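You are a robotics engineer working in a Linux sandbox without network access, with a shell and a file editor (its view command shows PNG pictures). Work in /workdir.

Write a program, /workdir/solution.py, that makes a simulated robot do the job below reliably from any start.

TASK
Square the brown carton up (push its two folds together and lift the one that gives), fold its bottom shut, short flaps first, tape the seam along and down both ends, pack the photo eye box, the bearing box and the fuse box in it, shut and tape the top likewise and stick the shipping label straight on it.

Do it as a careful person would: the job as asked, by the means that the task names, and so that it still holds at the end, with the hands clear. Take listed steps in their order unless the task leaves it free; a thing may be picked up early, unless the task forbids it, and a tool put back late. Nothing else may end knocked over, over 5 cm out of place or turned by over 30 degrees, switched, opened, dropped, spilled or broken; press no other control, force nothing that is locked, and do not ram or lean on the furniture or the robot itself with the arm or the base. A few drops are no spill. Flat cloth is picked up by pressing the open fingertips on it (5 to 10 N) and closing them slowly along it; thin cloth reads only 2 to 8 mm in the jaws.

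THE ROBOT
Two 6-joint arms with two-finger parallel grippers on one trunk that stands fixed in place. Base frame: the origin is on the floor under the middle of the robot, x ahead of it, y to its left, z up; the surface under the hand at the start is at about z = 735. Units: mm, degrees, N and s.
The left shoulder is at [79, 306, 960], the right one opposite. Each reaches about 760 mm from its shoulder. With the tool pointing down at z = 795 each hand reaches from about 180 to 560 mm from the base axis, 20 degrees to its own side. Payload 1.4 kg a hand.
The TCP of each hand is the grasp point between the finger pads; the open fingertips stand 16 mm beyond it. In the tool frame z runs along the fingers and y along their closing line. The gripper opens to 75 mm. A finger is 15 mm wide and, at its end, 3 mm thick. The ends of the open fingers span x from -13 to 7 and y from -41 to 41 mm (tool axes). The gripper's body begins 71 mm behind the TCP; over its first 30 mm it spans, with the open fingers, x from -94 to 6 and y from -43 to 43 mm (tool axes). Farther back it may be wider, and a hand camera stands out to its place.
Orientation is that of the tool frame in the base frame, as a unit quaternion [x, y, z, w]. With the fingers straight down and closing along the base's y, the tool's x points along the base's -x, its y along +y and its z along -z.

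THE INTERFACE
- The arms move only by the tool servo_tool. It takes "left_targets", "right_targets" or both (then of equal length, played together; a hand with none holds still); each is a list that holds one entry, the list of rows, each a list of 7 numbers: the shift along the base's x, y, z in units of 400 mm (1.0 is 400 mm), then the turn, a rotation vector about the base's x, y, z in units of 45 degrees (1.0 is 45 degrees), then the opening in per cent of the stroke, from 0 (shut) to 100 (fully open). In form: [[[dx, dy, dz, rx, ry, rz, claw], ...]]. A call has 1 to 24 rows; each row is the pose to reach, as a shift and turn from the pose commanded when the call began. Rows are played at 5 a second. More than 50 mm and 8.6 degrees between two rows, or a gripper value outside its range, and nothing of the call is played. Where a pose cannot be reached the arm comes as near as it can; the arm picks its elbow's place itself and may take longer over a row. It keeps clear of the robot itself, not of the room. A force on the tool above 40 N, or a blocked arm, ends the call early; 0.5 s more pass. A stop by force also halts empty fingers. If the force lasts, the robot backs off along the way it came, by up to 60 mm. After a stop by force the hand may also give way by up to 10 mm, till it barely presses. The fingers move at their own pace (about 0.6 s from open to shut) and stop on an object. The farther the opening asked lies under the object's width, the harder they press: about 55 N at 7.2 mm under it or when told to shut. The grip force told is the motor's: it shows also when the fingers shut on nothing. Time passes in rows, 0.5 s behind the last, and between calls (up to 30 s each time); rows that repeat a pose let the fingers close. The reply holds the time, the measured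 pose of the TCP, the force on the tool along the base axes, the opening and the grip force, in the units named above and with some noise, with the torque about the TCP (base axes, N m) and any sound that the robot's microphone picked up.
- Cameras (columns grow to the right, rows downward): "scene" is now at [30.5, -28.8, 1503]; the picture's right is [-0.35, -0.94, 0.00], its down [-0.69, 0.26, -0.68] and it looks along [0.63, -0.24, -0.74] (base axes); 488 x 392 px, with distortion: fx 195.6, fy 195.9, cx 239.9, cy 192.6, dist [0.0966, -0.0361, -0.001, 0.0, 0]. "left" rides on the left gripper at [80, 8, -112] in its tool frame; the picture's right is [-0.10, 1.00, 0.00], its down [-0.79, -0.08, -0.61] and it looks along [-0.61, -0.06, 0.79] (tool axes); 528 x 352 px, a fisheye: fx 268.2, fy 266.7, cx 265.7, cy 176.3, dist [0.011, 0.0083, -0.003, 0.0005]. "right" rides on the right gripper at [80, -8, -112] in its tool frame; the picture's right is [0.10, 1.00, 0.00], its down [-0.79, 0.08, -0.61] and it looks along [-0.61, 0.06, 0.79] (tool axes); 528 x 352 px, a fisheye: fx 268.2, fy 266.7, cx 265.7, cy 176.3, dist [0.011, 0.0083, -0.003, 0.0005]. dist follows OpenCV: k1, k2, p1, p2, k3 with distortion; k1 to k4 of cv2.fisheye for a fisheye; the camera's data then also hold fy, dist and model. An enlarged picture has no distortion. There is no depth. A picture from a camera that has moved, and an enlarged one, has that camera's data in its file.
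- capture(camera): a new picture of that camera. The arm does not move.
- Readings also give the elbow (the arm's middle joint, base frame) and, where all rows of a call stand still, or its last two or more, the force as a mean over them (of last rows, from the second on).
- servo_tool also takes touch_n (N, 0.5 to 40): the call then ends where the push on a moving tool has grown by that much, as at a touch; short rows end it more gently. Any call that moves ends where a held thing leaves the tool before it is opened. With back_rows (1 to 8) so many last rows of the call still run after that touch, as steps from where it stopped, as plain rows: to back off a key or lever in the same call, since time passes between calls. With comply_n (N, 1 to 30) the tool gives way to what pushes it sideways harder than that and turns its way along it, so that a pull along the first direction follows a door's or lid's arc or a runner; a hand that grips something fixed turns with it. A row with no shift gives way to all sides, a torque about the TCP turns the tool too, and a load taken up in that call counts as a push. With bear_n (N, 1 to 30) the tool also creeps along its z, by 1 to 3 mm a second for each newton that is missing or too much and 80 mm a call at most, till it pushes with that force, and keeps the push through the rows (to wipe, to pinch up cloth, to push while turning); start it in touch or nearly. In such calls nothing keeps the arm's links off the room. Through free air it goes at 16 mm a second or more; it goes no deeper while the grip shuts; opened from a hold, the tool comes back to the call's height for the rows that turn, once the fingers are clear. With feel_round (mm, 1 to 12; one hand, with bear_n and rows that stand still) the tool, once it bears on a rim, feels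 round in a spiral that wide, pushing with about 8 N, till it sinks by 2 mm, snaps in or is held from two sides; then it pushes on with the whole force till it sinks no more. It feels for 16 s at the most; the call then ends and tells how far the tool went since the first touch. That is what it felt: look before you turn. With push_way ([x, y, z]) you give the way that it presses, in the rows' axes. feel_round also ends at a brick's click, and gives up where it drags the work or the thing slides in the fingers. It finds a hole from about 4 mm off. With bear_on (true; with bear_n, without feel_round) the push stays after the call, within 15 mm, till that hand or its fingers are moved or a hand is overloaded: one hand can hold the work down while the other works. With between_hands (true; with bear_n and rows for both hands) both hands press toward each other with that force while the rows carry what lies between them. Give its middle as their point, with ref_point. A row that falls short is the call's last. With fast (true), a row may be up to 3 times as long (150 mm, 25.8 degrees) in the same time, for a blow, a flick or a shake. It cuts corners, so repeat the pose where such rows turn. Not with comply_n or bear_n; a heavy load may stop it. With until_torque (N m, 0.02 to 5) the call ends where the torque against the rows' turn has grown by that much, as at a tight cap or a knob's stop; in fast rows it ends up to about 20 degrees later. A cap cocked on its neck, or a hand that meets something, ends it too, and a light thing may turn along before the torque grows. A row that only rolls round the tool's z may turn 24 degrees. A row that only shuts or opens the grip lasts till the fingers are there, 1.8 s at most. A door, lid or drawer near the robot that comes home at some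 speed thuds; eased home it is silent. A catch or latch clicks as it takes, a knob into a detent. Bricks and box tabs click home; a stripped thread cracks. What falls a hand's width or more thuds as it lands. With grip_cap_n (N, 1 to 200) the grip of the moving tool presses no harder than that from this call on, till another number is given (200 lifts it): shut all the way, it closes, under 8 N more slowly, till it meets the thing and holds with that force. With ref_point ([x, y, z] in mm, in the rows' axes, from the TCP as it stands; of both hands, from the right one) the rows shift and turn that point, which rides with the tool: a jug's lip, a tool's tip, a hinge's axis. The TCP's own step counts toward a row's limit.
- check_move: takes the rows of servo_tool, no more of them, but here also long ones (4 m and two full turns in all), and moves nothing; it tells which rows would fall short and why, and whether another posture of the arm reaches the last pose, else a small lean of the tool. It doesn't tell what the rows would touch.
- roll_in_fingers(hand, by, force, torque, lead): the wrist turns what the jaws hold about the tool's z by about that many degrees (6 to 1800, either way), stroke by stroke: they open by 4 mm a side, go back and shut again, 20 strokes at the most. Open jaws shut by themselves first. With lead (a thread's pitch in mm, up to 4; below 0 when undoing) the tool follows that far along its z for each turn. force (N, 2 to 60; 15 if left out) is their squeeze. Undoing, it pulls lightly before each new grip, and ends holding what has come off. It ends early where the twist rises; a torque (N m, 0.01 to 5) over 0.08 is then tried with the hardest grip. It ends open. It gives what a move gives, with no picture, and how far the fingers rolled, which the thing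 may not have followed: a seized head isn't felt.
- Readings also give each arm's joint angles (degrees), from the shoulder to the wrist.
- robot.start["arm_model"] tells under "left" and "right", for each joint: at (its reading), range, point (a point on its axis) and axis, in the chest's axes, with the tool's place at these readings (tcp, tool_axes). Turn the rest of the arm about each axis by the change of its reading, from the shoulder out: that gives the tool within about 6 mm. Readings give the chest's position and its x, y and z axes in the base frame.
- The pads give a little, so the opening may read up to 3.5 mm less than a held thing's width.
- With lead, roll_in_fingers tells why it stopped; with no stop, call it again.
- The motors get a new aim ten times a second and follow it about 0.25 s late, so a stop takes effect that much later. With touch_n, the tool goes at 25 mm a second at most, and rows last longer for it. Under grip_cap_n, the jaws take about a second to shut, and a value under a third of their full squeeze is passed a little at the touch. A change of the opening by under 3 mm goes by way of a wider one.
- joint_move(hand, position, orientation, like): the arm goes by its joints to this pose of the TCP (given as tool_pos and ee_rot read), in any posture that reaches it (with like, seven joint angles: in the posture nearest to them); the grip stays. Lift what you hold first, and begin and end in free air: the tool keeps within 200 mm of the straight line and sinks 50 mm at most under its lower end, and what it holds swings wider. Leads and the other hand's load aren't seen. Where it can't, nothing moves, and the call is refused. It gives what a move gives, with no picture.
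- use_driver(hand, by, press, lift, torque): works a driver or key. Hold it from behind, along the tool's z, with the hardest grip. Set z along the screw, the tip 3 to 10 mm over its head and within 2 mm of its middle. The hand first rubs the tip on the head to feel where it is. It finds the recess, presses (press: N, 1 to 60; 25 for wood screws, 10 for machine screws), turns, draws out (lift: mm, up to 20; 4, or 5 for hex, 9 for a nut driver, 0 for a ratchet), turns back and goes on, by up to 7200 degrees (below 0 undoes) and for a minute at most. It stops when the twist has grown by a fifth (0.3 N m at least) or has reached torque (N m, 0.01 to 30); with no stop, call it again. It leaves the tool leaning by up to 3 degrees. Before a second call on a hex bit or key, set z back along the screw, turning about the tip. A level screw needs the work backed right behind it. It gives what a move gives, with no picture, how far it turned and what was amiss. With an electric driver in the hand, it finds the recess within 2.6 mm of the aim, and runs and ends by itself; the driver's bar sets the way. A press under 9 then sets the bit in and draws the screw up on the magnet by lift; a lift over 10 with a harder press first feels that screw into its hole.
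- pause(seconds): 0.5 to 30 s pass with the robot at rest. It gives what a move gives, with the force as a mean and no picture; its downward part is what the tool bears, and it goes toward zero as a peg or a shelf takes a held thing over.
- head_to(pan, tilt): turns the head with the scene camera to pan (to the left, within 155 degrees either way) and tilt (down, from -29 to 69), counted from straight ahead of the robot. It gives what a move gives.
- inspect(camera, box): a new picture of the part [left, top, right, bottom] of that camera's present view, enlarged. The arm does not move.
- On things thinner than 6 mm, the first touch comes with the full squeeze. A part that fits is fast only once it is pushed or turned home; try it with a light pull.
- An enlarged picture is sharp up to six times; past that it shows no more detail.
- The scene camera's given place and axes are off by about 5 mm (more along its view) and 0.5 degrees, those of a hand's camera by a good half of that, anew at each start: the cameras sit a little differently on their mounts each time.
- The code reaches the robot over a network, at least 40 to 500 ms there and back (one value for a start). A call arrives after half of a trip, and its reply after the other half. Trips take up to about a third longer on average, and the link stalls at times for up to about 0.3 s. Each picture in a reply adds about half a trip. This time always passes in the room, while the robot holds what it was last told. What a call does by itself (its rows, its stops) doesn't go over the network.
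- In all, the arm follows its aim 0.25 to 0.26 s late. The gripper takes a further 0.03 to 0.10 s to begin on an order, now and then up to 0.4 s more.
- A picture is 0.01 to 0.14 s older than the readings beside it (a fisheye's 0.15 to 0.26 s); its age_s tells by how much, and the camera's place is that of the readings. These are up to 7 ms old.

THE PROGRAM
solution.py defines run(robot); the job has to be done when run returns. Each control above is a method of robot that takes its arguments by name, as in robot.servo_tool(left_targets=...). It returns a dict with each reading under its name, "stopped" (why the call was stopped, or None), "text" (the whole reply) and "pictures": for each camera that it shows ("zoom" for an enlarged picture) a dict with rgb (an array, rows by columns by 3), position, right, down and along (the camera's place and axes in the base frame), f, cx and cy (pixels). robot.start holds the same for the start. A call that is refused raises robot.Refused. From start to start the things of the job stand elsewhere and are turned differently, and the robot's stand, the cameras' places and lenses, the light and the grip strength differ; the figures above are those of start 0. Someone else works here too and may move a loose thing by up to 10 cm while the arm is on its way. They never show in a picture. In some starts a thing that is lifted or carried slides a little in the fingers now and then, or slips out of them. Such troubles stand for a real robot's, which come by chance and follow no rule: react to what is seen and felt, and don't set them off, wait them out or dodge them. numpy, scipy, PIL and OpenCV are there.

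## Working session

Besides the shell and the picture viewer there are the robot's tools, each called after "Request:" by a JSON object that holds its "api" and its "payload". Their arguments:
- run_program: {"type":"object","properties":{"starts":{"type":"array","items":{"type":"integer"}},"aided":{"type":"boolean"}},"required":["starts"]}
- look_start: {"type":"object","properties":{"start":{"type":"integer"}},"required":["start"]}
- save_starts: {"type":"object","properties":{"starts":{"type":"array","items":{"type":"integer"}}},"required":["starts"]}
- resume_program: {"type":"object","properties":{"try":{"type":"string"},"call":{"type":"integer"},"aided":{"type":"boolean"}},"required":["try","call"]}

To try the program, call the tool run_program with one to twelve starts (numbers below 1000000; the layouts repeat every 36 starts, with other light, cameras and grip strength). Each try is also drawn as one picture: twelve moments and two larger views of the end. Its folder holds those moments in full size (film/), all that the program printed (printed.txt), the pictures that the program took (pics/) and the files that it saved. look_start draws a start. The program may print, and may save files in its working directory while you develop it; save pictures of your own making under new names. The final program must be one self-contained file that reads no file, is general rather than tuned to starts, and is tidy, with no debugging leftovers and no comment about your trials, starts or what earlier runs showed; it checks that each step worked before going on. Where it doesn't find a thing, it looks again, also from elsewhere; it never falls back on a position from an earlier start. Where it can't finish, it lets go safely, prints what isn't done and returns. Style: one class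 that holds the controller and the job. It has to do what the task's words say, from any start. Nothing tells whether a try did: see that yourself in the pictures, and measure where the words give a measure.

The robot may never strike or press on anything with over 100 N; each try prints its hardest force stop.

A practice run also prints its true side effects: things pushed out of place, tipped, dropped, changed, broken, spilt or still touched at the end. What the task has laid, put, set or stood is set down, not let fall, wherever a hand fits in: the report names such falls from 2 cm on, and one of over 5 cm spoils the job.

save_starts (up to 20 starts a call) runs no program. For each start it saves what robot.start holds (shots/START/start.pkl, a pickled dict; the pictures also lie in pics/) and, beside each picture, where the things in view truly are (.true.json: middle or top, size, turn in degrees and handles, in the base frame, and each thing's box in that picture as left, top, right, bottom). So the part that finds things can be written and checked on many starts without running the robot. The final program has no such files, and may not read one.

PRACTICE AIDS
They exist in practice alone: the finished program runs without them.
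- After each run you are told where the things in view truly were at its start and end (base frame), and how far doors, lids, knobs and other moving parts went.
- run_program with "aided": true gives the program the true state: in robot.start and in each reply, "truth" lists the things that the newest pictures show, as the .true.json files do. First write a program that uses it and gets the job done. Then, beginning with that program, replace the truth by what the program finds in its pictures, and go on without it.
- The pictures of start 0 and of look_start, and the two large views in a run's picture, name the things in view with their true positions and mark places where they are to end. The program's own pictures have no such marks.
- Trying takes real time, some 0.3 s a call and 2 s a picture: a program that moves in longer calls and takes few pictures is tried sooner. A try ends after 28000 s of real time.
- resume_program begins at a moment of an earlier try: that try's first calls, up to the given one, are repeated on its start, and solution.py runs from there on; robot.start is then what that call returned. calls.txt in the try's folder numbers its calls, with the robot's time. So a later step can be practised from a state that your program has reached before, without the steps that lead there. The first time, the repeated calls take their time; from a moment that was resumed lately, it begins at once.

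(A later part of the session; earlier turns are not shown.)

```bash
cd /workdir && cut -c1-260 runs/038_start30/log.txt
```

```text
   0    0    0 ==== 0 find the things
  13   10    2 survey: edges 332.0 360.0
      leaflet [ 944. -286.    4.] true None
      carton [ 512.6 -171.1  -90.3] true ([511.0, -175.0, 737.0], -90.0, 0)
      tape gun [ 537.9 -581.8   10. ] true None
      fuse box [509.   38.5  76.3] true ([506.0, 34.0, 748.0], -103.0, 0)
      bearing box [477.  222.2   9.5] true ([473.0, 216.0, 750.0], -81.0, 0)
      photo eye box [396.2 132.4  -2.2] true ([393.0, 127.0, 754.0], -2.0, 0)
      label [689.2  78.8  -0.2] true ([686.0, 75.0, 810.0], -90.0, 0)
  13   10    2 ==== 1 locate the hands
  69  137    5 refind: carton [ 512.5 -171.1  -90.3] true ([511.0, -175.0, 737.0], -90.0, 0)
  70  137    5 refind: tape gun [ 537.9 -581.8   10. ] true ([540.0, -586.0, 764.0], 10.0, 0)
  71  137    5 refind: photo eye box [396.2 132.4  -2.2] true ([393.0, 127.0, 754.0], -2.0, 0)
  72  137    6 refind: bearing box [476.8 222.1   9.4] true ([473.0, 216.0, 750.0], -81.0, 0)
  73  137    6 refind: fuse box [509.   38.5  76.4] true ([506.0, 34.0, 748.0], -103.0, 0)
  73  137    6 fit_arm: left 8 [-0.5 -0.  -0.4 -1.2  0.5 -1.4 -0.2  8.6  3.7  3.   4.  -0.6 -0.2  0.1 -0.1]
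  73  137    6 fit_arm: right 8 [-0.7 -0.6  1.6 -3.1  0.4 -1.4 -3.1  8.3  9.5  1.4 -0.3 -1.3 -0.7  0.2  0.1]
  73  137    6 ==== 2 square the carton up
  75  144    6 measure_corner: 2.2 [ 513.  -171.4  -90.3] Bw=178 bbf=0 bearing[473, 216, 750]y-81t0 brown c[511, -175, 737]y-90t0 btf=0 fbf=0 ftf=0 fuse bo[506, 34, 748]y-103t0 lbf=0 ltf=0 lw=2 photo e[393, 127, 754]y-2t0 rbf=-0 shippin[686, 75, 810]y-90t0
  76  144    9 refind: fuse box [508.9  38.4  76.7] true ([506.0, 34.0, 748.0], -103.0, 0)
  76  144   10 plan right cost 0.0 option 0
  76  144   10 plan left cost 0.3 option 5
  76  144   10 plan left cost 0.3 option 0
  76  144   10 plan right cost 0.5 option 0
  78  154   10 follow: l [509.  38. 823.] e[0. 2. 0.] F[0. 0. 0.] w64
  80  156   10 confirm: [-0.7 -1.4 -0.9]
  81  158   10 follow: l [508.  37. 743.] e[ 1. -0.  3.] F[0. 0. 0.] w64
  82  162   10 follow: l [508.  37. 743.] e[ 0.  0. -0.] F[0. 0. 0.] w39
  83  164   10 follow: l [508.  37. 823.] e[ 0. -0. -1.] F[0. 0. 0.] w39
  83  164   10 plan left cost 0.0 option 0
  85  170   10 follow: l [588. 247. 753.] e[ 5. -1.  7.] F[0. 0. 0.] w39
  86  172   10 follow: l [588. 247. 743.] e[ 4. -1.  7.] F[0. 0. 0.] w39
  87  174   10 follow: l [588. 247. 743.] e[1. 0. 3.] F[0. 0. 0.] w56
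  88  175   10 follow: l [588. 247. 813.] e[-1. -1. -3.] F[0. 0. 0.] w56
  88  175   10 shift_box: fuse box [588.4 246.9 -34.5]
  90  178   10 match_carton: [ 512.7 -171.3  -90.4] 0.93
  90  178   10 measure: 0 [ 512.7 -171.3  -90.4] Bw=178 bbf=0 bearing[473, 216, 750]y-81t0 brown c[511, -175, 737]y-90t0 btf=0 fbf=0 ftf=0 fuse bo[590, 240, 748]y-35t0 lbf=0 ltf=0 lw=2 photo e[393, 127, 754]y-2t0 rbf=-0 shippin[686, 75, 810]y-90t0
  90  178   13 slide [ 512.7 -171.3  -90.4] -> [ 475.3 -104.9  -91.3]
  90  178   14 plan left cost 0.0 option 16
  90  178   14 plan right cost 1.0 option 19
  93  194   14 follow: l [379. -21. 794.] e[-1. -1. -4.] F[0. 0. 0.] w0 | r [ 568. -339.  794.] e[-5. -3. -3.] F[0. 0. 0.] w0
  95  199   14 match_carton: [ 483.1 -116.8  -91.3] 0.93
  95  199   14 measure: 0 [ 483.1 -116.8  -91.3] Bw=178 bbf=0 bearing[473, 216, 750]y-81t0 brown c[481, -121, 737]y-91t0 btf=0 fbf=-0 ftf=0 fuse bo[590, 240, 748]y-35t0 lbf=0 lw=2 photo e[393, 127, 754]y-2t0 rbf=-0 shippin[686, 75, 810]y-90t0
  95  199   17 plan left cost 0.4 option 1
  95  199   17 plan right cost 1.9 option 5
  97  208   17 follow: l [486.  13. 736.] e[-3.  4. -0.] F[ 0.  0. -2.] w0 | r [ 477. -396.  736.] e[-3. -3.  2.] F[ 0.  0. -2.] w0
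  98  210   17 fit_arm: left 8 [-0.5 -0.1 -0.4 -1.2  0.5 -1.5 -0.2  8.6  3.9  3.   3.9 -0.4 -0.2  0.1 -0. ]
  98  210   18 fit_arm: right 8 [-0.7 -0.5  1.7 -3.2  0.4 -1.5 -2.6  8.2  9.   1.4  0.6 -2.2 -0.7  0.2  0.1]
 101  224   18 follow: l [486.  -9. 736.] e[12. 51.  0.] F[-0. -3. -1.] w0 | r [ 482. -172.  875.] e[  83. -105.   29.] F[ 0.  3. -2.] w0
 102  226   18 follow: l [488. 103. 805.] e[  2.  33. -27.] F[0. 0. 0.] w0 | r [ 482. -172.  875.] e[ 10. -50. -18.] F[ 0.  1. -4.] w0
 103  230   18 follow: r [ 483. -125.  844.] e[ -3. -80. -22.] F[ 0.  1. -4.] w0
 104  234   18 follow: r [ 478. -330.  916.] e[-1. -1.  3.] F[0. 0. 0.] w0
 106  237   18 measure_corner: 2.2 [484.6 -10.2 -91.2] Bw=178 bbf=-1 bearing[473, 216, 750]y-81t0 brown c[481, -15, 737]y-91t0 btf=-0 fbf=0 ftf=1 fuse bo[590, 240, 748]y-35t0 lbf=0 ltf=-0 lw=2 photo e[388, 151, 754]y4t0 rbf=1 shippin[686, 75, 810]y-90t0
 106  237   21 slide [484.6 -10.2 -91.2] -> [ 475.  -103.7  -90.8]
 106  237   22 plan left cost 0.3 option 32
 106  237   22 plan right cost 0.0 option 24
 109  253   22 follow: l [378. -20. 794.] e[ 1.  4. -3.] F[0. 0. 0.] w0 | r [ 570. -337.  794.] e[-2.  1. -7.] F[0. 0. 0.] w0
 111  257   23 match_carton: [479.  -89.8 -90.5] 0.92
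 111  257   23 measure: 0 [479.  -89.8 -90.5] Bw=178 bbf=-1 bearing[473, 216, 750]y-81t0 brown c[477, -94, 737]y-90t0 btf=0 fbf=-0 fuse bo[590, 240, 748]y-35t0 lbf=0 lw=2 photo e[388, 151, 754]y4t0 rbf=1 shippin[686, 75, 810]y-90t0
 111  257   26 plan left cost 1.6 option 1
 111  257   26 plan right cost 0.6 option 5
 113  267   26 follow: l [480.  40. 736.] e[-2.  4.  0.] F[ 0.  0. -2.] w0 | r [ 477. -369.  736.] e[-1. -4.  0.] F[ 0.  0. -2.] w0
 114  268   26 fit_arm: left 8 [-0.5 -0.1 -0.4 -1.2  0.5 -1.4 -0.2  8.6  3.5  3.   4.  -0.5 -0.2  0.1 -0.1]
 114  268   26 fit_arm: right 8 [-0.7 -0.5  1.7 -3.2  0.4 -1.5 -2.6  8.2  9.   1.4  0.6 -2.2 -0.7  0.2  0.1]
 117  282   26 follow: l [480.  18. 736.] e[ 8. 47.  0.] F[-0. -3. -1.] w0 | r [ 479. -145.  875.] e[  93. -103.   36.] F[ 0.  3. -2.] w0
 118  284   26 follow: l [481. 130. 805.] e[  4.  34. -28.] F[0. 0. 0.] w0 | r [ 479. -145.  875.] e[ 14. -50. -14.] F[ 0.  1. -4.] w0
 119  288   26 follow: r [479. -98. 844.] e[ -7. -82. -24.] F[ 0.  1. -4.] w0
 120  292   26 follow: r [ 477. -303.  916.] e[-1. -1. -2.] F[0. 0. 0.] w0
 122  295   27 measure_corner: 2.2 [485.4  20.  -93.1] Bw=178 bbf=-1 bearing[473, 216, 750]y-81t0 brown c[482, 16, 737]y-93t0 btf=-0 fbf=1 ftf=1 fuse bo[590, 240, 748]y-35t0 lbf=-0 ltf=-0 lw=2 photo e[387, 179, 754]y6t0 rbf=1 shippin[686, 75, 810]y-90t0
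 123  295   30 refind: photo eye box [391.2 184.5   5.8] true ([387.0, 179.0, 754.0], 6.0, 0)
 123  295   30 plan left cost 0.0 option 0
 123  295   30 plan left cost 0.0 option 0
 123  295   30 plan left cost 0.0 option 0
 123  295   31 plan right cost 0.0 option 0
 125  305   31 follow: l [391. 185. 835.] e[2. 0. 2.] F[0. 0. 0.] w72
 127  306   31 confirm: [ 1.9 -0.1  0.7]
 128  309   31 follow: l [393. 184. 755.] e[ 2. -1.  0.] F[0. 0. 0.] w72
 129  312   31 follow: l [393. 184. 755.] e[ 2. -1. -0.] F[0. 0. 0.] w48
 130  315   31 follow: l [393. 184. 835.] e[-0.  1. -3.] F[0. 0. 0.] w48
 130  315   31 plan left cost 0.2 option 0
 132  320   31 follow: l [399. 293. 765.] e[ 0. -1.  1.] F[0. 0. 0.] w48
 133  321   31 follow: l [399. 293. 755.] e[ 1. -1.  1.] F[0. 0. 0.] w48
 134  323   31 follow: l [399. 293. 755.] e[-0. -1.  0.] F[0. 0. 0.] w64
 135  324   31 follow: l [399. 293. 825.] e[-1.  1. -3.] F[0. 0. 0.] w64
 135  324   31 shift_box: photo eye box [399.4 293.3  38.9]
 137  328   31 match_carton: [485.2  19.9 -93.2] 0.88
 137  328   31 measure: 0 [485.2  19.9 -93.2] Bw=178 bbf=-1 bearing[473, 216, 750]y-81t0 brown c[482, 16, 737]y-93t0 btf=-0 fbf=1 ftf=1 fuse bo[590, 240, 748]y-35t0 lbf=-0 ltf=-0 lw=2 photo e[392, 284, 754]y39t0 rbf=1 shippin[686, 75, 810]y-90t0
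 137  328   34 slide [485.2  19.9 -93.2] -> [470.  -84.2 -89. ]
 137  328   35 plan left cost 0.0 option 16
 137  328   35 plan right cost 0.0 option 24
 140  343   35 follow: l [371.  -4. 794.] e[ 0.  3. -4.] F[0. 0. 0.] w0 | r [ 572. -314.  794.] e[-1.  3. -5.] F[0. 0. 0.] w0
 142  348   35 match_carton: [476.4 -76.1 -89.4] 0.92
 142  348   35 measure: 0 [476.4 -76.1 -89.4] Bw=178 bbf=-1 bearing[473, 216, 750]y-81t0 brown c[474, -80, 737]y-89t0 btf=0 fbf=-0 fuse bo[590, 240, 748]y-35t0 lbf=0 ltf=-0 lw=2 photo e[392, 284, 754]y39t0 rbf=1 shippin[686, 75, 810]y-90t0
 142  348   38 plan left cost 2.9 option 13
 142  348   38 plan right cost 0.5 option 5
 144  357   39 STOP servo_tool stopped in row 6 (left hand): the force on the tool passed its limit at 40 N (the readings are from after the stop); the commanded pose is now the measured one
 146  360   39 let_go RuntimeError: stopped in row 6 (left hand): the force on the tool passed its limit at 40 N (the readings are from after the stop); the commanded pose is now the measured one
 147  362   39 follow: l [475.  54. 797.] e[-2. -2. -4.] F[0. 0. 0.] w12
 148  364   39 follow: r [ 478. -358.  797.] e[-1.  2. -3.] F[0. 0. 0.] w12
 149  368   39 ==== 2 square the carton up
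 150  368   39 measure_corner: 2.2 [476.5 -76.1 -89.4] Bw=178 bbf=-1 bearing[473, 216, 750]y-81t0 brown c[474, -80, 737]y-89t0 btf=0 fbf=-0 fuse bo[590, 240, 748]y-35t0 lbf=0 ltf=-0 lw=2 photo e[392, 284, 754]y39t0 rbf=1 shippin[686, 75, 810]y-90t0
 150  368   42 plan left cost 2.9 option 13
 150  368   42 plan right cost 0.5 option 5
 152  378   42 follow: l [475.  54. 736.] e[ 0.  3. -0.] F[ 0.  0. -2.] w0 | r [ 480. -355.  736.] e[ 2. -3.  0.] F[ 0.  0. -2.] w0
 153  379   43 fit_arm: left 8 [-0.5 -0.1 -0.4 -1.2  0.5 -1.5 -0.1  8.5  3.4  3.   4.  -0.5 -0.2  0.1 -0.1]
 153  379   43 fit_arm: right 8 [-0.7 -0.5  1.7 -3.2  0.4 -1.5 -2.6  8.2  9.   1.4  0.6 -2.2 -0.7  0.2  0.1]
 156  394   43 follow: l [475.  31. 736.] e[ 7. 42. -0.] F[ 0. -3. -1.] w0 | r [ 477. -131.  875.] e[  98. -109.   35.] F[-0.  3. -2.] w0
 157  396   43 follow: l [474. 144. 805.] e[  0.  39. -29.] F[0. 0. 0.] w0 | r [ 477. -131.  875.] e[  9. -48. -20.] F[-0.  1. -4.] w0
 158  399   43 follow: r [477. -84. 844.] e[-14. -78. -26.] F[-0.  1. -4.] w0
 159  403   43 follow: r [ 479. -290.  916.] e[-3.  2. -3.] F[0. 0. 0.] w0
 161  407   44 measure_corner: 2.2 [475.4  26.5 -91.3] Bw=178 bbf=-0 bearing[472, 224, 750]y-80t0 brown c[472, 22, 737]y-91t0 btf=0 fbf=1 ftf=1 fuse bo[590, 240, 748]y-35t0 lbf=-1 ltf=-1 lw=2 photo e[392, 284, 754]y39t0 rbf=1 shippin[686, 75, 810]y-90t0
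 161  407   47 slide [475.4  26.5 -91.3] -> [468.7 -97.3 -89.6]
 161  407   48 plan left cost 0.0 option 16
 161  407   48 plan right cost 0.0 option 24
 164  423   48 follow: l [370. -16. 794.] e[-1.  4. -4.] F[0. 0. 0.] w0 | r [ 568. -329.  794.] e[-3.  3. -5.] F[0. 0. 0.] w0
 166  428   48 match_carton: [473.2 -89.4 -89.3] 0.89
 166  428   48 measure: 0 [473.2 -89.4 -89.3] Bw=178 bbf=-0 bearing[472, 224, 750]y-80t0 brown c[471, -93, 737]y-89t0 btf=0 fbf=-0 fuse bo[590, 240, 748]y-35t0 lbf=0 lw=2 photo e[392, 284, 754]y39t0 rbf=1 shippin[686, 75, 810]y-90t0
 166  428   51 plan left cost 1.4 option 1
 166  428   51 plan right cost 0.6 option 5
 168  437   51 follow: l [472.  41. 736.] e[-1.  5.  0.] F[ 0.  0. -2.] w0 | r [ 477. -368.  736.] e[-1. -5.  1.] F[ 0.  0. -2.] w0
 169  438   51 fit_arm: left 8 [-0.5 -0.1 -0.4 -1.2  0.5 -1.5 -0.2  8.6  3.5  3.   4.  -0.5 -0.2  0.1 -0.1]
 169  438   52 fit_arm: right 8 [-0.7 -0.5  1.7 -3.2  0.4 -1.5 -2.6  8.2  9.   1.4  0.6 -2.2 -0.7  0.2  0.1]
 172  453   52 follow: l [472.  18. 736.] e[ 6. 46.  0.] F[ 0. -3. -1.] w0 | r [ 474. -144.  875.] e[  97. -102.   36.] F[-0.  3. -2.] w0
 173  455   52 follow: l [470. 131. 805.] e[ -2.  33. -27.] F[0. 0. 0.] w0 | r [ 474. -144.  875.] e[ 14. -52. -22.] F[-0.  1. -4.] w0
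 174  458   52 follow: r [473. -97. 844.] e[ -1. -81. -21.] F[-0.  1. -4.] w0
 175  462   52 follow: r [ 476. -303.  916.] e[-1. -0. -1.] F[0. 0. 0.] w0
 177  466   52 measure_corner: 2.2 [470.8  21.6 -90.3] Bw=178 bbf=-0 bearing[472, 224, 750]y-80t0 brown c[467, 17, 737]y-90t0 btf=0 fbf=1 ftf=0 fuse bo[590, 240, 748]y-35t0 lbf=-1 ltf=-0 lw=2 photo e[392, 284, 754]y39t0 rbf=0 shippin[686, 75, 810]y-90t0
 178  466   55 refind: bearing box [476.  229.6  10. ] true ([472.0, 224.0, 750.0], -80.0, 0)
 178  466   56 plan left cost 0.1 option 0
 178  466   56 plan left cost 0.1 option 0
 178  466   56 plan left cost 0.2 option 15
 178  466   56 plan left cost 0.2 option 15
 180  474   56 follow: l [476. 230. 827.] e[-2.  2.  1.] F[0. 0. 0.] w75
 182  475   56 confirm: [-1.1 -0.6 -0.9]
 183  478   56 follow: l [475. 229. 747.] e[1. 1. 2.] F[0. 0. 0.] w75
 184  481   56 follow: l [475. 229. 747.] e[-0.  1.  1.] F[0. 0. 0.] w54
 185  484   56 follow: l [475. 229. 827.] e[-5.  3. -5.] F[0. 0. 0.] w54
 185  484   56 plan left cost 0.0 option 0
 187  488   56 follow: l [502. 283. 757.] e[-3.  0. -1.] F[0. 0. 0.] w54
 188  490   56 follow: l [502. 283. 747.] e[-1. -0.  1.] F[0. 0. 0.] w54
 189  492   56 follow: l [502. 283. 747.] e[-0. -0.  1.] F[0. 0. 0.] w70
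 190  493   56 follow: l [502. 283. 817.] e[-2. -1. -2.] F[0. 0. 0.] w70
 190  493   56 shift_box: bearing box [501.8 283.2 -24.6]
 192  496   56 match_carton: [470.4  21.7 -90.3] 0.87
 192  496   56 measure: 0 [470.4  21.7 -90.3] Bw=178 bbf=-0 bearing[498, 278, 750]y-114t0 brown c[467, 17, 737]y-90t0 btf=0 fbf=1 ftf=0 fuse bo[590, 240, 748]y-35t0 lbf=-1 ltf=-0 lw=2 photo e[392, 284, 754]y39t0 rbf=0 shippin[686, 75, 810]y-90t0
 192  496   59 slide [470.4  21.7 -90.3] -> [472.2 -59.8 -89.3]
 192  496   60 plan left cost 0.0 option 32
 192  496   60 plan right cost 0.0 option 24
 194  510   60 follow: l [373.  21. 794.] e[-0.  1. -4.] F[0. 0. 0.] w0 | r [ 573. -291.  794.] e[-3.  2. -6.] F[0. 0. 0.] w0
 196  514   60 match_carton: [474.4 -45.6 -88.8] 0.90
 196  514   60 measure: 0 [474.4 -45.6 -88.8] Bw=178 bbf=-0 bearing[498, 278, 750]y-114t0 brown c[472, -50, 737]y-88t0 btf=0 fbf=-0 fuse bo[590, 240, 748]y-35t0 lbf=0 ltf=-0 lw=2 photo e[392, 284, 754]y39t0 rbf=0 shippin[686, 75, 810]y-90t0
 196  514   63 plan left cost 0.8 option 1
 196  514   63 plan right cost 0.5 option 5
 198  522   63 STOP servo_tool stopped in row 6 (left hand): the force on the tool passed its limit at 40 N (the readings are from after the stop); the commanded pose is now the measured one
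 200  524   63 let_go RuntimeError: stopped in row 6 (left hand): the force on the tool passed its limit at 40 N (the readings are from after the stop); the commanded pose is now the measured one
 201  527   63 follow: l [471.  86. 799.] e[-2.  0. -5.] F[0. 0. 0.] w12
 202  529   63 follow: r [ 478. -329.  796.] e[-2.  3. -2.] F[0. 0. 0.] w12
 203  532   63 ==== 2 square the carton up
 204  532   64 measure_corner: 2.2 [474.6 -45.6 -88.8] Bw=178 bbf=-0 bearing[498, 278, 750]y-114t0 brown c[472, -50, 737]y-88t0 btf=0 fbf=-0 fuse bo[590, 240, 748]y-35t0 lbf=0 ltf=-0 lw=2 photo e[392, 284, 754]y39t0 rbf=0 shippin[686, 75, 810]y-90t0
 204  532   67 plan left cost 0.8 option 1
 204  532   67 plan right cost 0.5 option 5
 206  542   67 follow: l [472.  84. 736.] e[-1.  3.  0.] F[ 0.  0. -2.] w0 | r [ 481. -325.  736.] e[ 1. -2.  0.] F[ 0.  0. -2.] w0
 207  543   67 fit_arm: left 8 [-0.5 -0.1 -0.4 -1.2  0.5 -1.5 -0.1  8.5  3.4  3.   4.  -0.5 -0.2  0.1 -0.1]
 207  543   67 fit_arm: right 8 [-0.7 -0.5  1.7 -3.2  0.4 -1.5 -2.6  8.2  9.   1.4  0.6 -2.2 -0.7  0.2  0.1]
 210  557   67 follow: l [472.  62. 736.] e[3. 1. 0.] F[ 0. -3. -1.] w0 | r [ 476. -101.  875.] e[-3.  5.  2.] F[-0.  3. -2.] w0
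 211  559   67 follow: l [470. 174. 805.] e[-3.  1. -3.] F[0. 0. 0.] w0 | r [ 476. -101.  875.] e[-2.  7.  1.] F[-0.  1. -4.] w0
 212  563   67 follow: r [475. -54. 844.] e[-1.  1.  4.] F[-0.  1. -4.] w0
 213  567   67 follow: r [ 479. -259.  916.] e[-1. -0. -5.] F[0. 0. 0.] w0
 215  570   68 measure_corner: 83.3 [473.9 -48.1 -90.4] Bw=97 bbf=-0 bearing[498, 278, 750]y-114t0 brown c[471, -52, 737]y-90t0 btf=0 fuse bo[590, 240, 748]y-35t0 lbf=0 ltf=1 lw=83 photo e[392, 284, 754]y39t0 rbf=0 rtf=-0 rw=83 shippin[686, 75, 810]y-90t0
 215  570   68 plan left cost 0.8 option 1
 215  570   68 plan right cost 0.5 option 5
 217  577   68 follow: l [475.  82. 736.] e[2. 0. 0.] F[0. 0. 0.] w0 | r [ 473. -197.  884.] e[ 0. -2.  4.] F[0. 0. 0.] w0
 218  581   68 follow: l [475.  59. 736.] e[ 1. -2.  0.] F[-0. -3. -1.] w0 | r [ 473. -103.  875.] e[-4.  4. -0.] F[ 0.  3. -2.] w0
 219  583   68 follow: l [476. 172. 805.] e[-2. -2. -6.] F[0. 0. 0.] w0 | r [ 473. -103.  875.] e[-2.  6. -3.] F[ 0.  1. -4.] w0
 220  587   68 follow: r [474. -45. 832.] e[ 2. -0. 16.] F[ 0.  1. -4.] w0
 221  592   68 follow: r [ 472. -262.  916.] e[-2.  1. -6.] F[0. 0. 0.] w0
 223  595   69 measure_corner: 88.9 [473.9 -41.7 -91.9] Bw=91 bbf=-0 bearing[498, 278, 750]y-114t0 brown c[471, -46, 737]y-92t0 btf=0 fuse bo[590, 240, 748]y-35t0 lbf=0 ltf=1 lw=89 photo e[392, 284, 754]y39t0 rbf=0 rtf=-0 rw=89 shippin[686, 75, 810]y-90t0
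 223  595   69 ==== 3 stand it bottom up
 224  595   69 match_carton: [474.1 -41.5 -91.8] 0.91
 224  595   69 measure: 0 [474.1 -41.5 -91.8] Bw=91 bbf=-0 bearing[498, 278, 750]y-114t0 brown c[471, -46, 737]y-92t0 btf=0 fuse bo[590, 240, 748]y-35t0 lbf=0 ltf=1 lw=89 photo e[392, 284, 754]y39t0 rbf=0 rtf=-0 rw=89 shippin[686, 75, 810]y-90t0
 224  595   70 plan left cost 0.2 option 0
 224  595   70 plan right cost 0.6 option 1
 227  608   70 follow: l [478.  90. 813.] e[1. 2. 2.] F[0. 0. 0.] w48 | r [ 470. -173.  813.] e[ 0. -1.  0.] F[0. 0. 0.] w48
 228  611   70 follow: l [478.  73. 813.] e[-0.  0.  0.] F[-0. -7.  1.] w48 | r [ 470. -156.  813.] e[-0. -1.  2.] F[0. 7. 1.] w48
 230  618   70 follow: l [478.  73. 870.] e[-1.  1.  3.] F[-0. -7.  1.] w48 | r [ 470. -156.  870.] e[ 3. -1.  2.] F[0. 7. 1.] w48
 231  622   70 follow: l [479. 122. 931.] e[ 1.  1. -2.] F[0. 0. 0.] w48 | r [ 469. -205.  931.] e[ 1.  1. -3.] F[0. 0. 0.] w48
 233  628   70 match_carton: [479.1 -42.3 -91.2] 0.83
 233  628   70 match_carton: [526.2 -39.6 -90.7] 0.35
 233  628   70 measure: 0 [479.1 -42.3 -91.2] bbf=-0 bearing[498, 278, 750]y-114t0 brown c[396, -44, 861]y-90t90 fbf=0 ftf=1 fuse bo[590, 240, 748]y-35t0 lbf=0 ltf=1 lw=88 photo e[392, 284, 754]y39t0 rbf=0 rtf=-0 rw=88 shippin[686, 75, 810]y-90t0
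 233  628   70 ==== 4 fold the short flaps of the bottom
 234  628   70 match_carton: [479.  -42.4 -91.3] 0.84
 234  628   70 measure: 0 [479.  -42.4 -91.3] bbf=-0 bearing[498, 278, 750]y-114t0 brown c[396, -44, 861]y-90t90 fbf=0 ftf=1 fuse bo[590, 240, 748]y-35t0 lbf=0 ltf=1 lw=88 photo e[392, 284, 754]y39t0 rbf=0 rtf=-0 rw=88 shippin[686, 75, 810]y-90t0
 234  628   71 plan left cost 0.0 option 0
 234  628   71 plan right cost 0.1 option 0
 236  634   71 follow: l [448. 116. 946.] e[2. 0. 4.] F[0. 0. 0.] w75 | r [ 440. -199.  946.] e[ 1. -0.  3.] F[0. 0. 0.] w75
 238  642   71 follow: l [446.  61. 859.] e[1. 1. 9.] F[0. 0. 0.] w23 | r [ 442. -144.  859.] e[2. 0. 8.] F[0. 0. 0.] w23
 239  645   71 follow: l [447.  95. 963.] e[-1.  2. -3.] F[0. 0. 0.] w74 | r [ 441. -178.  963.] e[-1.  0. -4.] F[0. 0. 0.] w75
 241  650   71 match_carton: [480.2 -42.9 -92.1] 0.74
 241  650   71 match_carton: [479.9 -40.6 -90.2] 0.57
 241  650   71 measure: 0 [480.2 -42.9 -92.1] bbf=-0 bearing[498, 278, 750]y-114t0 brown c[398, -44, 861]y-90t90 fbf=0 ftf=0 fuse bo[590, 240, 748]y-35t0 lbf=90 ltf=1 lw=88 photo e[392, 284, 754]y39t0 rbf=90 rtf=-0 rw=88 shippin[686, 75, 810]y-90t0
 241  650   71 ==== 5 fold the long flaps and tape the seam of the bottom
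 242  650   71 match_carton: [480.1 -43.1 -92.1] 0.73
 242  650   71 measure: 0 [480.1 -43.1 -92.1] bbf=-0 bearing[498, 278, 750]y-114t0 brown c[398, -44, 861]y-90t90 fbf=0 ftf=0 fuse bo[590, 240, 748]y-35t0 lbf=90 ltf=1 lw=88 photo e[392, 284, 754]y39t0 rbf=90 rtf=-0 rw=88 shippin[686, 75, 810]y-90t0
 242  650   71 plan right cost 0.0 option 0
 242  650   73 drag [480.1 -43.1  87.9] -> [ 454.  -174.9  -10.9]
 242  650   73 plan right cost 1.2 option 54
 244  661   73 follow: r [403. -40. 951.] e[ 1. -1. -3.] F[0. 0. 0.] w30
 245  664   73 follow: r [403. -40. 951.] e[-0. -2. -1.] F[0. 0. 0.] w3
 246  670   73 follow: r [ 469. -100.  951.] e[-5.  1. -2.] F[0. 0. 0.] w3
 247  672   73 follow: r [ 469. -100.  951.] e[-4.  0. -2.] F[0. 0. 0.] w30
 248  673   73 follow: r [ 469. -100. 1026.] e[-2. -1. -1.] F[0. 0. 0.] w30
 250  678   74 match_carton: [ 447.4 -173.7   -9.9] 0.79
 250  678   74 measure: 0 [ 447.4 -173.7   -9.9] Bw=92 bbf=-0 bearing[498, 278, 750]y-114t0 brown c[461, -101, 861]y170t90 btf=1 fbf=-0 fuse bo[590, 240, 748]y-35t0 lbf=90 ltf=1 lw=88 photo e[392, 284, 754]y39t0 rbf=90 rtf=-0 rw=88 shippin[686, 75, 810]y-90t0
 252  684   75 refind: tape gun [ 537.8 -581.7   10. ] true ([540.0, -586.0, 764.0], 10.0, 0)
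 252  684   75 plan left cost 1.5 option 7
 252  684   75 plan right cost 0.5 option 5
 252  684   76 plan left cost 0.0 option 0
 252  684   76 plan left cost 0.0 option 0
 254  691   76 follow: l [462. -87. 967.] e[-1.  1.  5.] F[0. 0. 0.] w0 | r [ 432. -261.  967.] e[ 1. -1. -3.] F[0. 0. 0.] w0
 255  696   76 follow: l [ 452. -149.  917.] e[ 4.  5. -1.] F[-0. -0. -6.] w0 | r [ 443. -198.  917.] e[ 4. -5.  6.] F[ 0.  0. -6.] w0
 258  714   76 follow: l [ 403. -166.  915.] e[-2.  8.  7.] F[  0.   0. -15.] w40
 259  716   76 follow: r [ 434. -250.  994.] e[-3.  1. -2.] F[0. 0. 0.] w0
 259  716   76 plan right cost 0.0 option 0
 261  721   76 follow: r [ 506. -606.  849.] e[ 2. -2.  3.] F[0. 0. 0.] w52
 263  722   76 confirm: [-1.9 -2.8 -0.1]
 264  725   76 follow: r [ 504. -608.  749.] e[2. 0. 5.] F[0. 0. 0.] w52
 265  728   76 follow: r [ 504. -608.  749.] e[1. 1. 3.] F[0. 0. 0.] w22
 266  731   76 follow: r [ 504. -608.  849.] e[ 4.  1. -1.] F[0. 0. 0.] w22
 266  731   76 plan right cost 2.1 option 0
 269  740   76 follow: r [ 580. -181. 1034.] e[-0.  2.  5.] F[0. 0. 0.] w22
 270  746   76 heard rip, rip
 271  748   76 heard rip
 271  748   76 follow: r [ 484. -165. 1107.] e[ 6. -4. -5.] F[ 0.  0. -9.] w22 | l [ 403. -166.  915.] e[-1.  4.  6.] F[  0.   0. -15.] w40
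 273  756   76 follow: l [ 459. -109.  915.] e[ 4. -3.  6.] F[  0.   0. -14.] w0
 274  761   76 heard rip, rip, rip, rip
 275  767   76 heard rip, rip
 275  767   76 follow: r [ 220. -119. 1003.] e[ 4. -3.  5.] F[ 5. -1. -1.] w22 | l [ 459. -109.  915.] e[-14.  -7.   6.] F[ -4.   1. -14.] w0
 276  768   76 follow: r [ 220. -119. 1003.] e[ 3. -2.  3.] F[ 2. -0. -1.] w22 | l [ 459. -109.  915.] e[-11.  -6.   6.] F[ -2.   0. -14.] w0
 277  770   76 follow: r [ 239. -122. 1015.] e[ 4. -1. -2.] F[ 1. -0. -1.] w22 | l [ 459. -109.  915.] e[-8. -5.  6.] F[ -1.   0. -14.] w0
 278  771   76 heard snap
 278  771   76 follow: r [ 251. -124. 1022.] e[ 4. -2. -1.] F[ 1. -0. -1.] w22 | l [ 459. -109.  915.] e[-8. -5.  6.] F[ -1.   0. -14.] w0
 279  775   76 follow: r [ 207. -117. 1091.] e[-1.  2.  7.] F[0. 0. 0.] w22 | l [466. -65. 985.] e[-3. -0. -6.] F[0. 0. 0.] w0
 283  789   76 follow: r [ 504. -608.  755.] e[ 3. -2.  8.] F[0. 0. 0.] w22
 284  790   76 follow: r [ 504. -608.  749.] e[ 3. -2.  8.] F[0. 0. 0.] w22
 285  792   76 follow: r [ 504. -608.  749.] e[ 2. -1.  2.] F[0. 0. 0.] w52
 286  794   76 follow: r [ 504. -608.  849.] e[-1. -0. -6.] F[0. 0. 0.] w52
 288  797   76 match_carton: [ 456.3 -174.9   -9. ] 0.70
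 288  797   76 measure: 0 [ 456.3 -174.9   -9. ] Bw=93 bbf=90 bearing[498, 278, 750]y-114t0 brown c[468, -102, 861]y171t90 btf=1 fbf=90 fuse bo[590, 240, 748]y-35t0 lbf=90 lw=87 photo e[392, 284, 754]y39t0 rbf=90 rtf=-0 rw=87 shippin[686, 75, 810]y-90t0
 288  797   76 end
```

View /workdir/runs/038_start30/film.png

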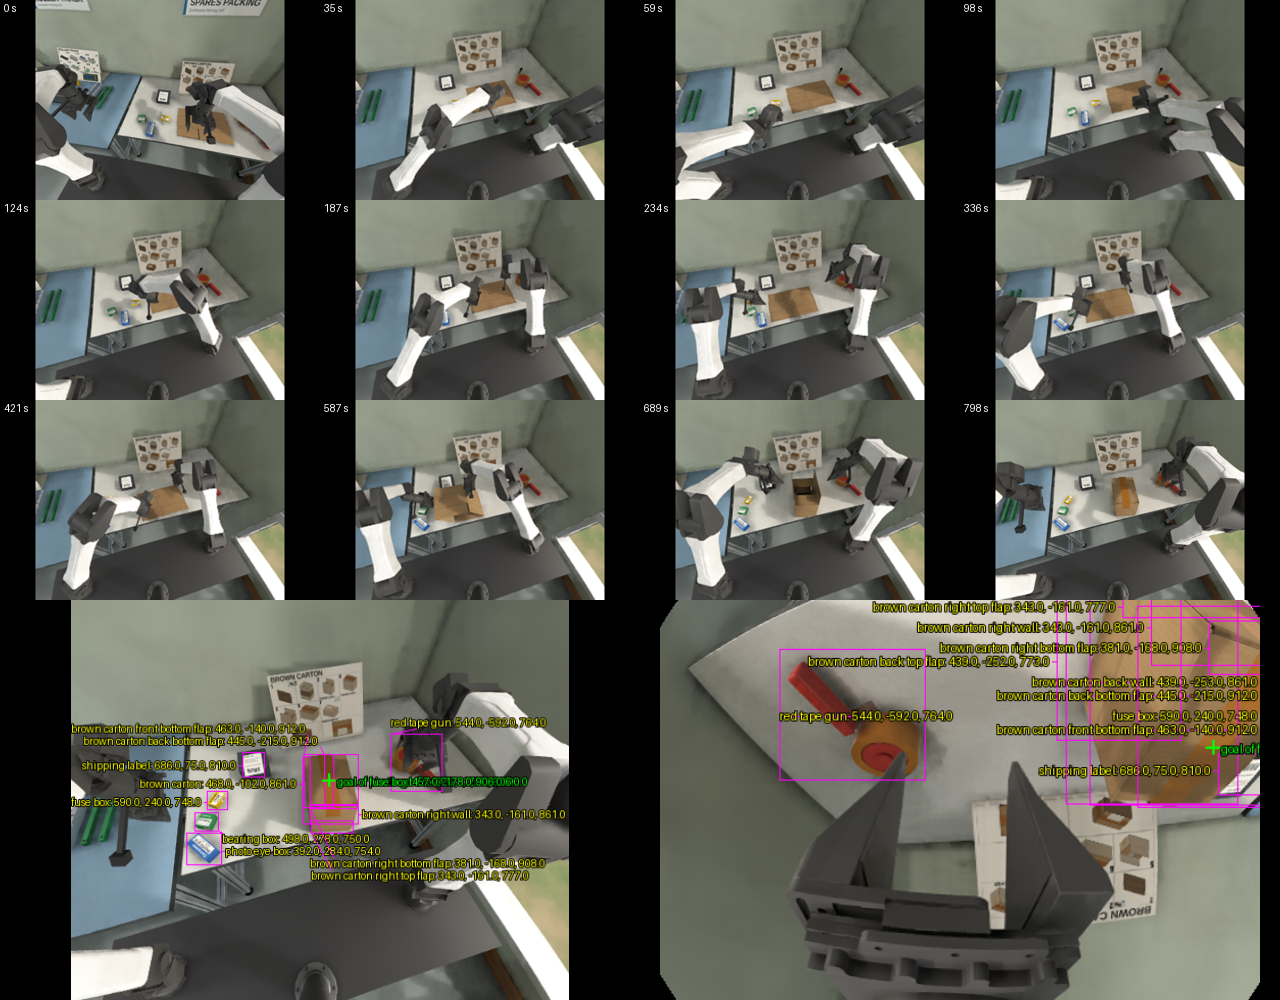

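```bash
cd /workdir && cat > lg.sh <<'E'
#!/bin/bash
# lg.sh try from to [width]: compact log
awk -v a=${2:-0} -v b=${3:-99999} '$1+0>=a && $1+0<=b' runs/$1/log.txt | grep -v -E 'match_carton|fit_arm' | sed -E 's/ (bearing|fuse bo|photo e|shippin)\[[^ ]+ [^ ]+ [^ ]+//g; s/ F\[-?0\. +-?0\. +-?0\.\]//g; s/\.( |\])/\1/g; s/ +/ /g; s/\[ /[/g; s/follow: //; s/ \(the readings.*//; s/ [a-z]{3}=-?[01]\b//g' | cut -c1-${4:-170}
E
chmod +x lg.sh; ./lg.sh 038_start25 70 | awk '!/plan/ || /cost [0-9][0-9]/' | head -120; grep -A3 REACH runs/038_start22/log.txt | head -4
```

```text
 70 116 6 refind: photo eye box [262.4 -4.2 87.7] true ([271.0, -4.0, 754.0], -93.0, 0)
 71 116 6 refind: bearing box [425.9 -8.5 8.9] true ([435.0, -9.0, 750.0], -81.0, 0)
 72 116 6 refind: fuse box [384.6 182.1 157.4] true ([394.0, 181.0, 748.0], -23.0, 0)
 72 116 6 ==== 2 square the carton up
 74 121 6 measure_corner: 2.2 [329.1 -215.1 -74.8] Bw=178 brown c[337, -215, 737]y-75t0 lw=2
 75 121 10 refind: photo eye box [262.5 -4.2 87.7] true ([271.0, -4.0, 754.0], -93.0, 0)
 77 131 10 l [262 -4 835] e[4 -1 1] w72
 79 132 10 confirm: [-1.3 -2.1 -0.4]
 80 134 10 l [261 -6 755] e[0 -1 1] w72
 81 137 10 l [261 -6 755] e[-0 -1 -1] w48
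 82 139 10 l [261 -6 835] e[-2 1 -2] w48
 85 150 10 l [284 250 765] e[1 -1 0] w48
 86 152 10 l [284 250 755] e[-0 -1 0] w48
 87 153 10 l [284 250 755] e[1 -1 -1] w64
 88 154 10 l [284 250 825] e[-1 1 -3] w64
 88 154 10 shift_box: photo eye box [283.8 250.4 66 ]
 90 159 10 measure: 0 [329.1 -215 -74.8] Bw=178 brown c[337, -215, 737]y-75t0 lw=2
 91 159 15 refind: bearing box [425.8 -8.5 8.8] true ([435.0, -9.0, 750.0], -81.0, 0)
 93 168 15 l [426 -9 827] e[1 -0 -1] w75
 95 169 15 confirm: [-2.3 -0.8 0.1]
 96 171 15 l [424 -9 747] e[1 -1 4] w75
 97 175 15 l [424 -9 747] e[1 -0 4] w54
 98 177 15 l [424 -9 827] e[-3 3 -10] w54
 101 185 15 l [480 257 757] e[-5 3 -2] w54
 102 186 15 l [480 257 747] e[-3 2 2] w54
 103 188 15 l [480 257 747] e[1 1 2] w70
 104 189 15 l [480 257 817] e[-2 1 -4] w70
 104 189 15 shift_box: bearing box [479.9 256.9 -70.2]
 106 193 15 measure: 0 [329.1 -215.1 -74.8] Bw=178 brown c[337, -215, 737]y-75t0 lw=2
 106 193 19 slide [329.1 -215.1 -74.8] -> [336.3 -136.2 -94.5]
 109 210 20 l [375 -57 794] e[-2 1 -4] w0 | r [285 -365 794] e[-1 -1 -1] w0
 111 215 20 measure: 0 [345 -147.2 -95.5] Bw=178 brown c[353, -147, 737]y-96t0 lw=2
 113 226 24 l [358 -18 736] e[-2 5 0] F[0 0 -2] w0 | r [318 -425 736] e[2 -4 2] F[0 0 -2] w0
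 117 240 25 l [355 -40 736] e[1 -0 0] F[-0 -3 -1] w0 | r [340 -202 875] e[-2 6 2] F[0 3 -2] w0
 118 242 25 l [366 72 805] e[0 -1 -5] w0 | r [340 -202 875] e[-2 5 2] F[0 1 -4] w0
 119 245 25 r [344 -155 844] e[-2 0 4] F[0 1 -4] w0
 120 249 25 r [324 -360 916] e[-1 1 -3] w0
 122 252 25 measure_corner: 82.4 [347.5 -149.6 -96.9] Bw=98 brown c[355, -149, 737]y-97t0 lw=82 rw=82
 124 258 25 l [363 -21 736] e[1 -1 3] w0 | r [329 -300 884] e[-1 -1 3] w0
 125 262 25 l [360 -43 736] e[-1 -3 0] F[-0 -3 -1] w0 | r [341 -204 875] e[-2 -1 -4] F[0 3 -2] w0
 126 264 25 l [374 69 805] e[-1 2 -3] w0 | r [341 -204 875] e[-3 -1 -8] F[0 1 -4] w0
 127 267 25 r [348 -145 831] e[-1 2 11] F[0 1 -4] w0
 128 271 25 r [322 -362 916] e[-1 2 0] w0
 130 274 26 measure_corner: 87.4 [353 -125.4 -96.8] Bw=92 brown c[361, -127, 737]y-97t0 lw=88 rw=88
 130 274 26 ==== 3 stand it bottom up
 131 274 26 measure: 0 [353 -125.4 -96.8] Bw=92 brown c[361, -127, 737]y-97t0 lw=88 rw=88
 134 286 28 l [369 5 813] e[0 -0 1] w48 | r [337 -256 813] e[0 -0 -0] w48
 135 289 28 l [367 -12 813] e[-0 1 -0] F[-1 -7 1] w48 | r [339 -239 813] e[1 -2 2] F[1 7 1] w48
 137 296 28 l [367 -12 870] e[-1 1 4] F[-1 -7 1] w48 | r [339 -239 870] e[1 -3 1] F[1 7 1] w48
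 138 299 28 l [372 37 931] e[-1 -2 -3] w48 | r [334 -288 931] e[0 0 -2] w48
 141 306 28 measure: 0 [358.2 -124.9 -96.1] Bw=92 brown c[287, -115, 861]y-96t90 lw=88 rw=88
 141 306 28 ==== 4 fold the short flaps of the bottom
 142 306 28 measure: 0 [358.2 -125.1 -96.2] Bw=92 brown c[287, -115, 861]y-96t90 lw=88 rw=88
 144 311 29 l [340 36 946] e[-1 -1 4] w75 | r [306 -278 946] e[1 -2 -0] w75
 145 316 29 STOP servo_tool stopped in row 21 (right hand): the held thing left the tool; the commanded pose is now the measured one
 146 317 29 STOP joint_move stopped (left hand): the held thing left the tool; the commanded pose is now the measured one
 148 323 29 l [334 -20 859] e[-1 0 6] w26 | r [312 -223 859] e[4 -0 5] w23
 149 325 29 l [338 14 963] e[0 1 -3] w74 | r [309 -257 963] e[-3 -2 -0] w74
 152 332 29 measure: 0 [359.8 -125.5 -96.2] Bw=93 brown c[289, -116, 861]y-95t90 lbf=100 lw=87 rbf=101 rw=87
 152 332 29 ==== 5 fold the long flaps and tape the seam of the bottom
 153 332 29 measure: 0 [359.9 -125.6 -96.2] Bw=93 brown c[289, -116, 861]y-95t90 lbf=100 lw=87 rbf=101 rw=87
 153 332 32 drag [359.9 -125.6 83.8] -> [375.4 -98.8 3.8]
 155 341 32 r [284 -117 951] e[2 -2 2] w30
 156 344 32 r [284 -117 951] e[0 -2 1] w3
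 157 349 32 r [370 -22 951] e[-3 -2 -0] w3
 158 351 32 r [370 -22 951] e[-2 -2 -1] w30
 159 352 32 r [370 -22 1026] e[-2 -0 0] w30
 161 356 32 measure: 0 [370.3 -101.4 4.8] Bw=93 brown c[377, -24, 861]y-176t90 lbf=94 lw=87 rbf=94 rw=87
 163 362 34 refind: tape gun [435.3 -555.4 15.4] true ([442.0, -557.0, 764.0], 15.0, 0)
 165 368 34 l [363 -13 967] e[-2 3 0] w0 | r [378 -189 967] e[-1 -2 -1] w0
 166 374 34 l [368 -76 917] e[2 3 -0] F[0 -0 -6] w0 | r [372 -126 917] e[2 -2 0] F[-0 0 -6] w0
 169 390 34 l [325 -105 915] e[-3 9 6] F[0 0 -15] w41
 170 392 34 r [377 -179 994] e[-1 -2 -0] w0
 172 397 35 r [406 -582 849] e[-1 1 4] w52
 174 398 35 confirm: [-2.3 -2.8 -0.4]
 175 400 35 r [403 -585 749] e[1 -1 4] w52
 176 402 35 r [403 -585 749] e[0 -1 3] w22
 177 405 35 r [403 -585 849] e[2 -2 2] w22
 180 414 35 r [501 -75 1034] e[0 0 7] w22
 181 420 35 heard rip, rip
 182 422 35 heard rip
 182 422 35 r [404 -83 1107] e[6 -1 -2] F[0 0 -9] w22 | l [325 -105 915] e[-3 4 5] F[0 0 -15] w41
 184 429 35 l [365 -36 915] e[2 1 5] F[0 0 -14] w0
 185 434 35 heard rip, rip, rip, rip
 186 439 35 heard rip, rip
 186 439 35 r [137 -106 1003] e[2 -1 6] F[5 0 -1] w22 | l [365 -36 915] e[-19 -9 5] F[-4 -0 -14] w0
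 187 441 35 r [137 -106 1003] e[3 -2 2] F[2 0 -1] w22 | l [365 -36 915] e[-12 -6 5] F[-2 -0 -14] w0
 188 442 35 r [155 -104 1015] e[3 -2 -2] F[1 0 -1] w22 | l [365 -36 915] e[-10 -6 5] F[-1 -0 -14] w0
 189 443 35 r [168 -103 1022] e[3 -2 -1] F[1 0 -1] w22 | l [365 -36 915] e[-10 -6 5] F[-1 -0 -14] w0
 190 444 35 r [180 -102 1028] e[1 -1 2] F[1 0 -1] w22 | l [365 -36 915] e[-10 -6 5] F[-1 -0 -14] w0
 191 446 35 r [174 -103 1014] e[-1 1 8] F[1 0 -1] w22 | l [365 -36 915] e[-10 -6 5] F[-1 -0 -14] w0
 192 449 35 r [123 -107 1091] e[-3 1 3] w22 | l [361 8 985] e[-2 2 -2] w0
 194 458 35 heard snap
 196 463 35 r [403 -585 755] e[3 -2 6] w22
 197 464 35 r [403 -585 749] e[3 -2 5] w22
 198 466 35 r [403 -585 749] e[3 -2 4] w52
 199 468 35 r [403 -585 849] e[-0 2 -4] w52
 199 468 35 let_go RuntimeError: the tape was not cut at the end of its way
 200 470 35 l [367 275 1045] e[-0 3 1] w12
 201 472 35 r [403 -583 905] e[-0 0 -4] w64
 202 474 35 ==== 5 fold the long flaps and tape the seam of the bottom
 203 474 35 measure: 0 [377.5 -100.6 6.7] Bw=92 bbf=90 brown c[381, -24, 861]y-174t90 fbf=90 lbf=93 lw=88 rbf=91 rw=88
 203 474 37 drag [377.5 -100.6 6.7] -> [372.4 -100.4 3.7]
 205 481 37 r [387 -177 951] e[2 1 -4] w30
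 206 484 37 r [387 -177 951] e[2 0 -4] w0
 206 484 37 let_go RuntimeError: the flap is not in the fingers
 207 486 37 l [367 276 1046] e[-1 2 -1] w24
 208 488 37 r [389 -176 1007] e[1 -0 -0] w12
 209 491 38 ==== 5 fold the long flaps and tape the seam of the bottom
 210 491 38 measure: 0 [377.5 -100.6 6.7] Bw=92 bbf=90 brown c[381, -24, 861]y-174t90 fbf=90 lbf=93 lw=88 rbf=91 rw=88
 210 491 40 drag [377.5 -100.6 6.7] -> [372.4 -100.4 3.7]
 212 497 40 r [387 -177 951] e[-1 -1 -2] w30
 213 500 40 r [387 -177 951] e[-2 -2 -1] w0
 213 500 40 let_go RuntimeError: the flap is not in the fingers
 214 503 40 l [367 276 1047] e[-2 2 1] w36
 215 505 40 r [384 -178 1010] e[-0 -1 0] w12
 216 507 40 end
  55   90    5 REACH 0.0, 136.6, 55.6, 82.6, 4.4]
right_elbow: [-43.9, -322.0, 1192.0]
right hand out of reach, approached as far as the arm can: row 14 (row 14: the arm would meet the robot's body; short by 7.0 mm and 9.0 degrees)
right joints allow a turn about the tool's z of: [130.0, 0.0]
```

```bash
cd /workdir && sed -n '/def run/,$p' runs/013_start28/solution.py | head -50; cat runs/013_start28/printed.txt | cut -c1-200 | head -40
```

```text
def run(robot):
    b=begin(robot,None,6); b.load('009_start28/a')
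    C=np.array([411,-150,800.])
    RL=rot(X,-28)@DOWN; RR=rot(X,28)@DOWN
    zr=741
    b.mv(left=([411,-8,737],RL),right=([411,-396,zr],RR),hold=2,step=8)
    b.mv(left=([411,-18,736.5],RL),right=([411,-383,743],RR),hold=2,step=4)
    A=np.array([411,-17.5,736.5]); Bh=np.array([411,-235,738.5])
    def at(th,f,r=148):
        P=Bh+r*np.array([0,-np.cos(np.radians(th)),np.sin(np.radians(th))]); u=unit(A-P)
        return (A,rot(X,-28-max(0,th-45)*.4)@DOWN,0,-u*f-Z),(P,rot(X,28+min(th,60)*.25)@DOWN,0,u*f+.5*Z)
    def do(*l):
        w=[at(*a) for a in l]; b.mv(left=[x[0] for x in w],right=[x[1] for x in w],hold=2,step=10)
    do((1,5),(2,10));do((4,16));b.show(C);do((6,20));b.show(C)
    do((12,14),(20,8));b.show(C)
    do((30,5),(45,4),(60,3));b.show(C)
    do((75,3),(90,3));b.show(C);b.mark()
    b.mv(left=([411,10,737],),right=([411,-330,890],),step=10,hold=5);b.show(C)
    b.end()
12s l [410.5  -9.3 736.9] e[-0. -1. -0.] F[ 0. -1. -1.] w0 r [ 409.9 -394.1  738.7] e[-1.  2. -2.] F[ 2. -1. -0.] w0
14s l [411.3 -15.6 737.4] e[0. 2. 1.] F[-1.  2.  0.] w0 r [ 411.  -385.3  740.8] e[-0. -2. -2.] F[ 2. -2. -0.] w0
16s l [412.7 -18.1 737.5] e[ 2. -1.  1.] F[1. 9. 0.] w0 r [ 407.2 -381.1  743.1] e[-4.  2. -1.] F[  1. -10.  -1.] w0
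18s l [413.8 -20.2 738.4] e[ 3. -3.  2.] F[-1. 16. -0.] w0 r [ 405.6 -379.1  749.9] e[-5.  4.  1.] F[  0. -16.   0.] w0
    Bw=175 bbf=0 bro[412.0, -124.0, 737.0] y-91 t0 btf=0 ftf=0 lbf=0 ltf=0 lw=5 rbf=-0 red[440.0, -536.0, 764.0] y10 t0 rw=5
20s l [414.6 -22.1 738.9] e[ 4. -5.  2.] F[ 3. 19. -0.] w0 r [ 403.8 -377.7  755.6] e[-7.  5.  2.] F[ -0. -19.   1.] w0
    Bw=173 bbf=0 bro[412.0, -125.0, 737.0] y-91 t0 btf=0 ftf=0 lbf=0 ltf=0 lw=7 rbf=-0 red[440.0, -536.0, 764.0] y10 t0 rw=7
23s l [413.8 -18.2 737.4] e[ 3. -1.  1.] F[ 2.  7. -2.] w0 r [ 403.9 -377.5  784.9] e[-7. -3. -4.] F[-2. -7.  0.] w0
    Bw=168 bbf=0 bro[411.0, -125.0, 741.0] y-91 t2 btf=0 fbf=0 ftf=0 lbf=0 ltf=0 lw=12 rbf=-0 rw=12
26s l [413.8 -11.2 735.7] e[ 3.  6. -1.] F[-1.  3.  0.] w0 r [ 414.1 -316.4  864.1] e[ 3. -7. -3.] F[ 3. -5.  1.] w0
    Bw=126 bbf=0 bro[415.0, -121.0, 739.0] y-90 t1 btf=0 fbf=0 ftf=0 lbf=0 ltf=0 lw=54 rbf=-0 rw=54
28s l [414.7 -18.4 740.2] e[ 4. -1.  4.] F[0. 2. 2.] w0 r [ 410.5 -231.2  890.1] e[-1.  4.  4.] F[ 1. -3.  1.] w0
    Bw=86 bbf=0 bro[413.0, -128.0, 740.0] y-91 t2 btf=0 ftf=0 lbf=0 ltf=0 lw=94 rbf=-0 rtf=-0 rw=94
== call 20 
32s l [414.4   2.8 743. ] e[ 3. -7.  6.] F[-1. -1.  1.] w0 r [ 411.2 -328.9  891.6] e[0. 1. 2.] F[-0.  1.  0.] w0
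    Bw=144 bbf=0 bro[412.0, -125.0, 737.0] y-90 t0 btf=0 fbf=0 ftf=0 lbf=0 ltf=0 lw=36 rbf=-0 rw=36
```

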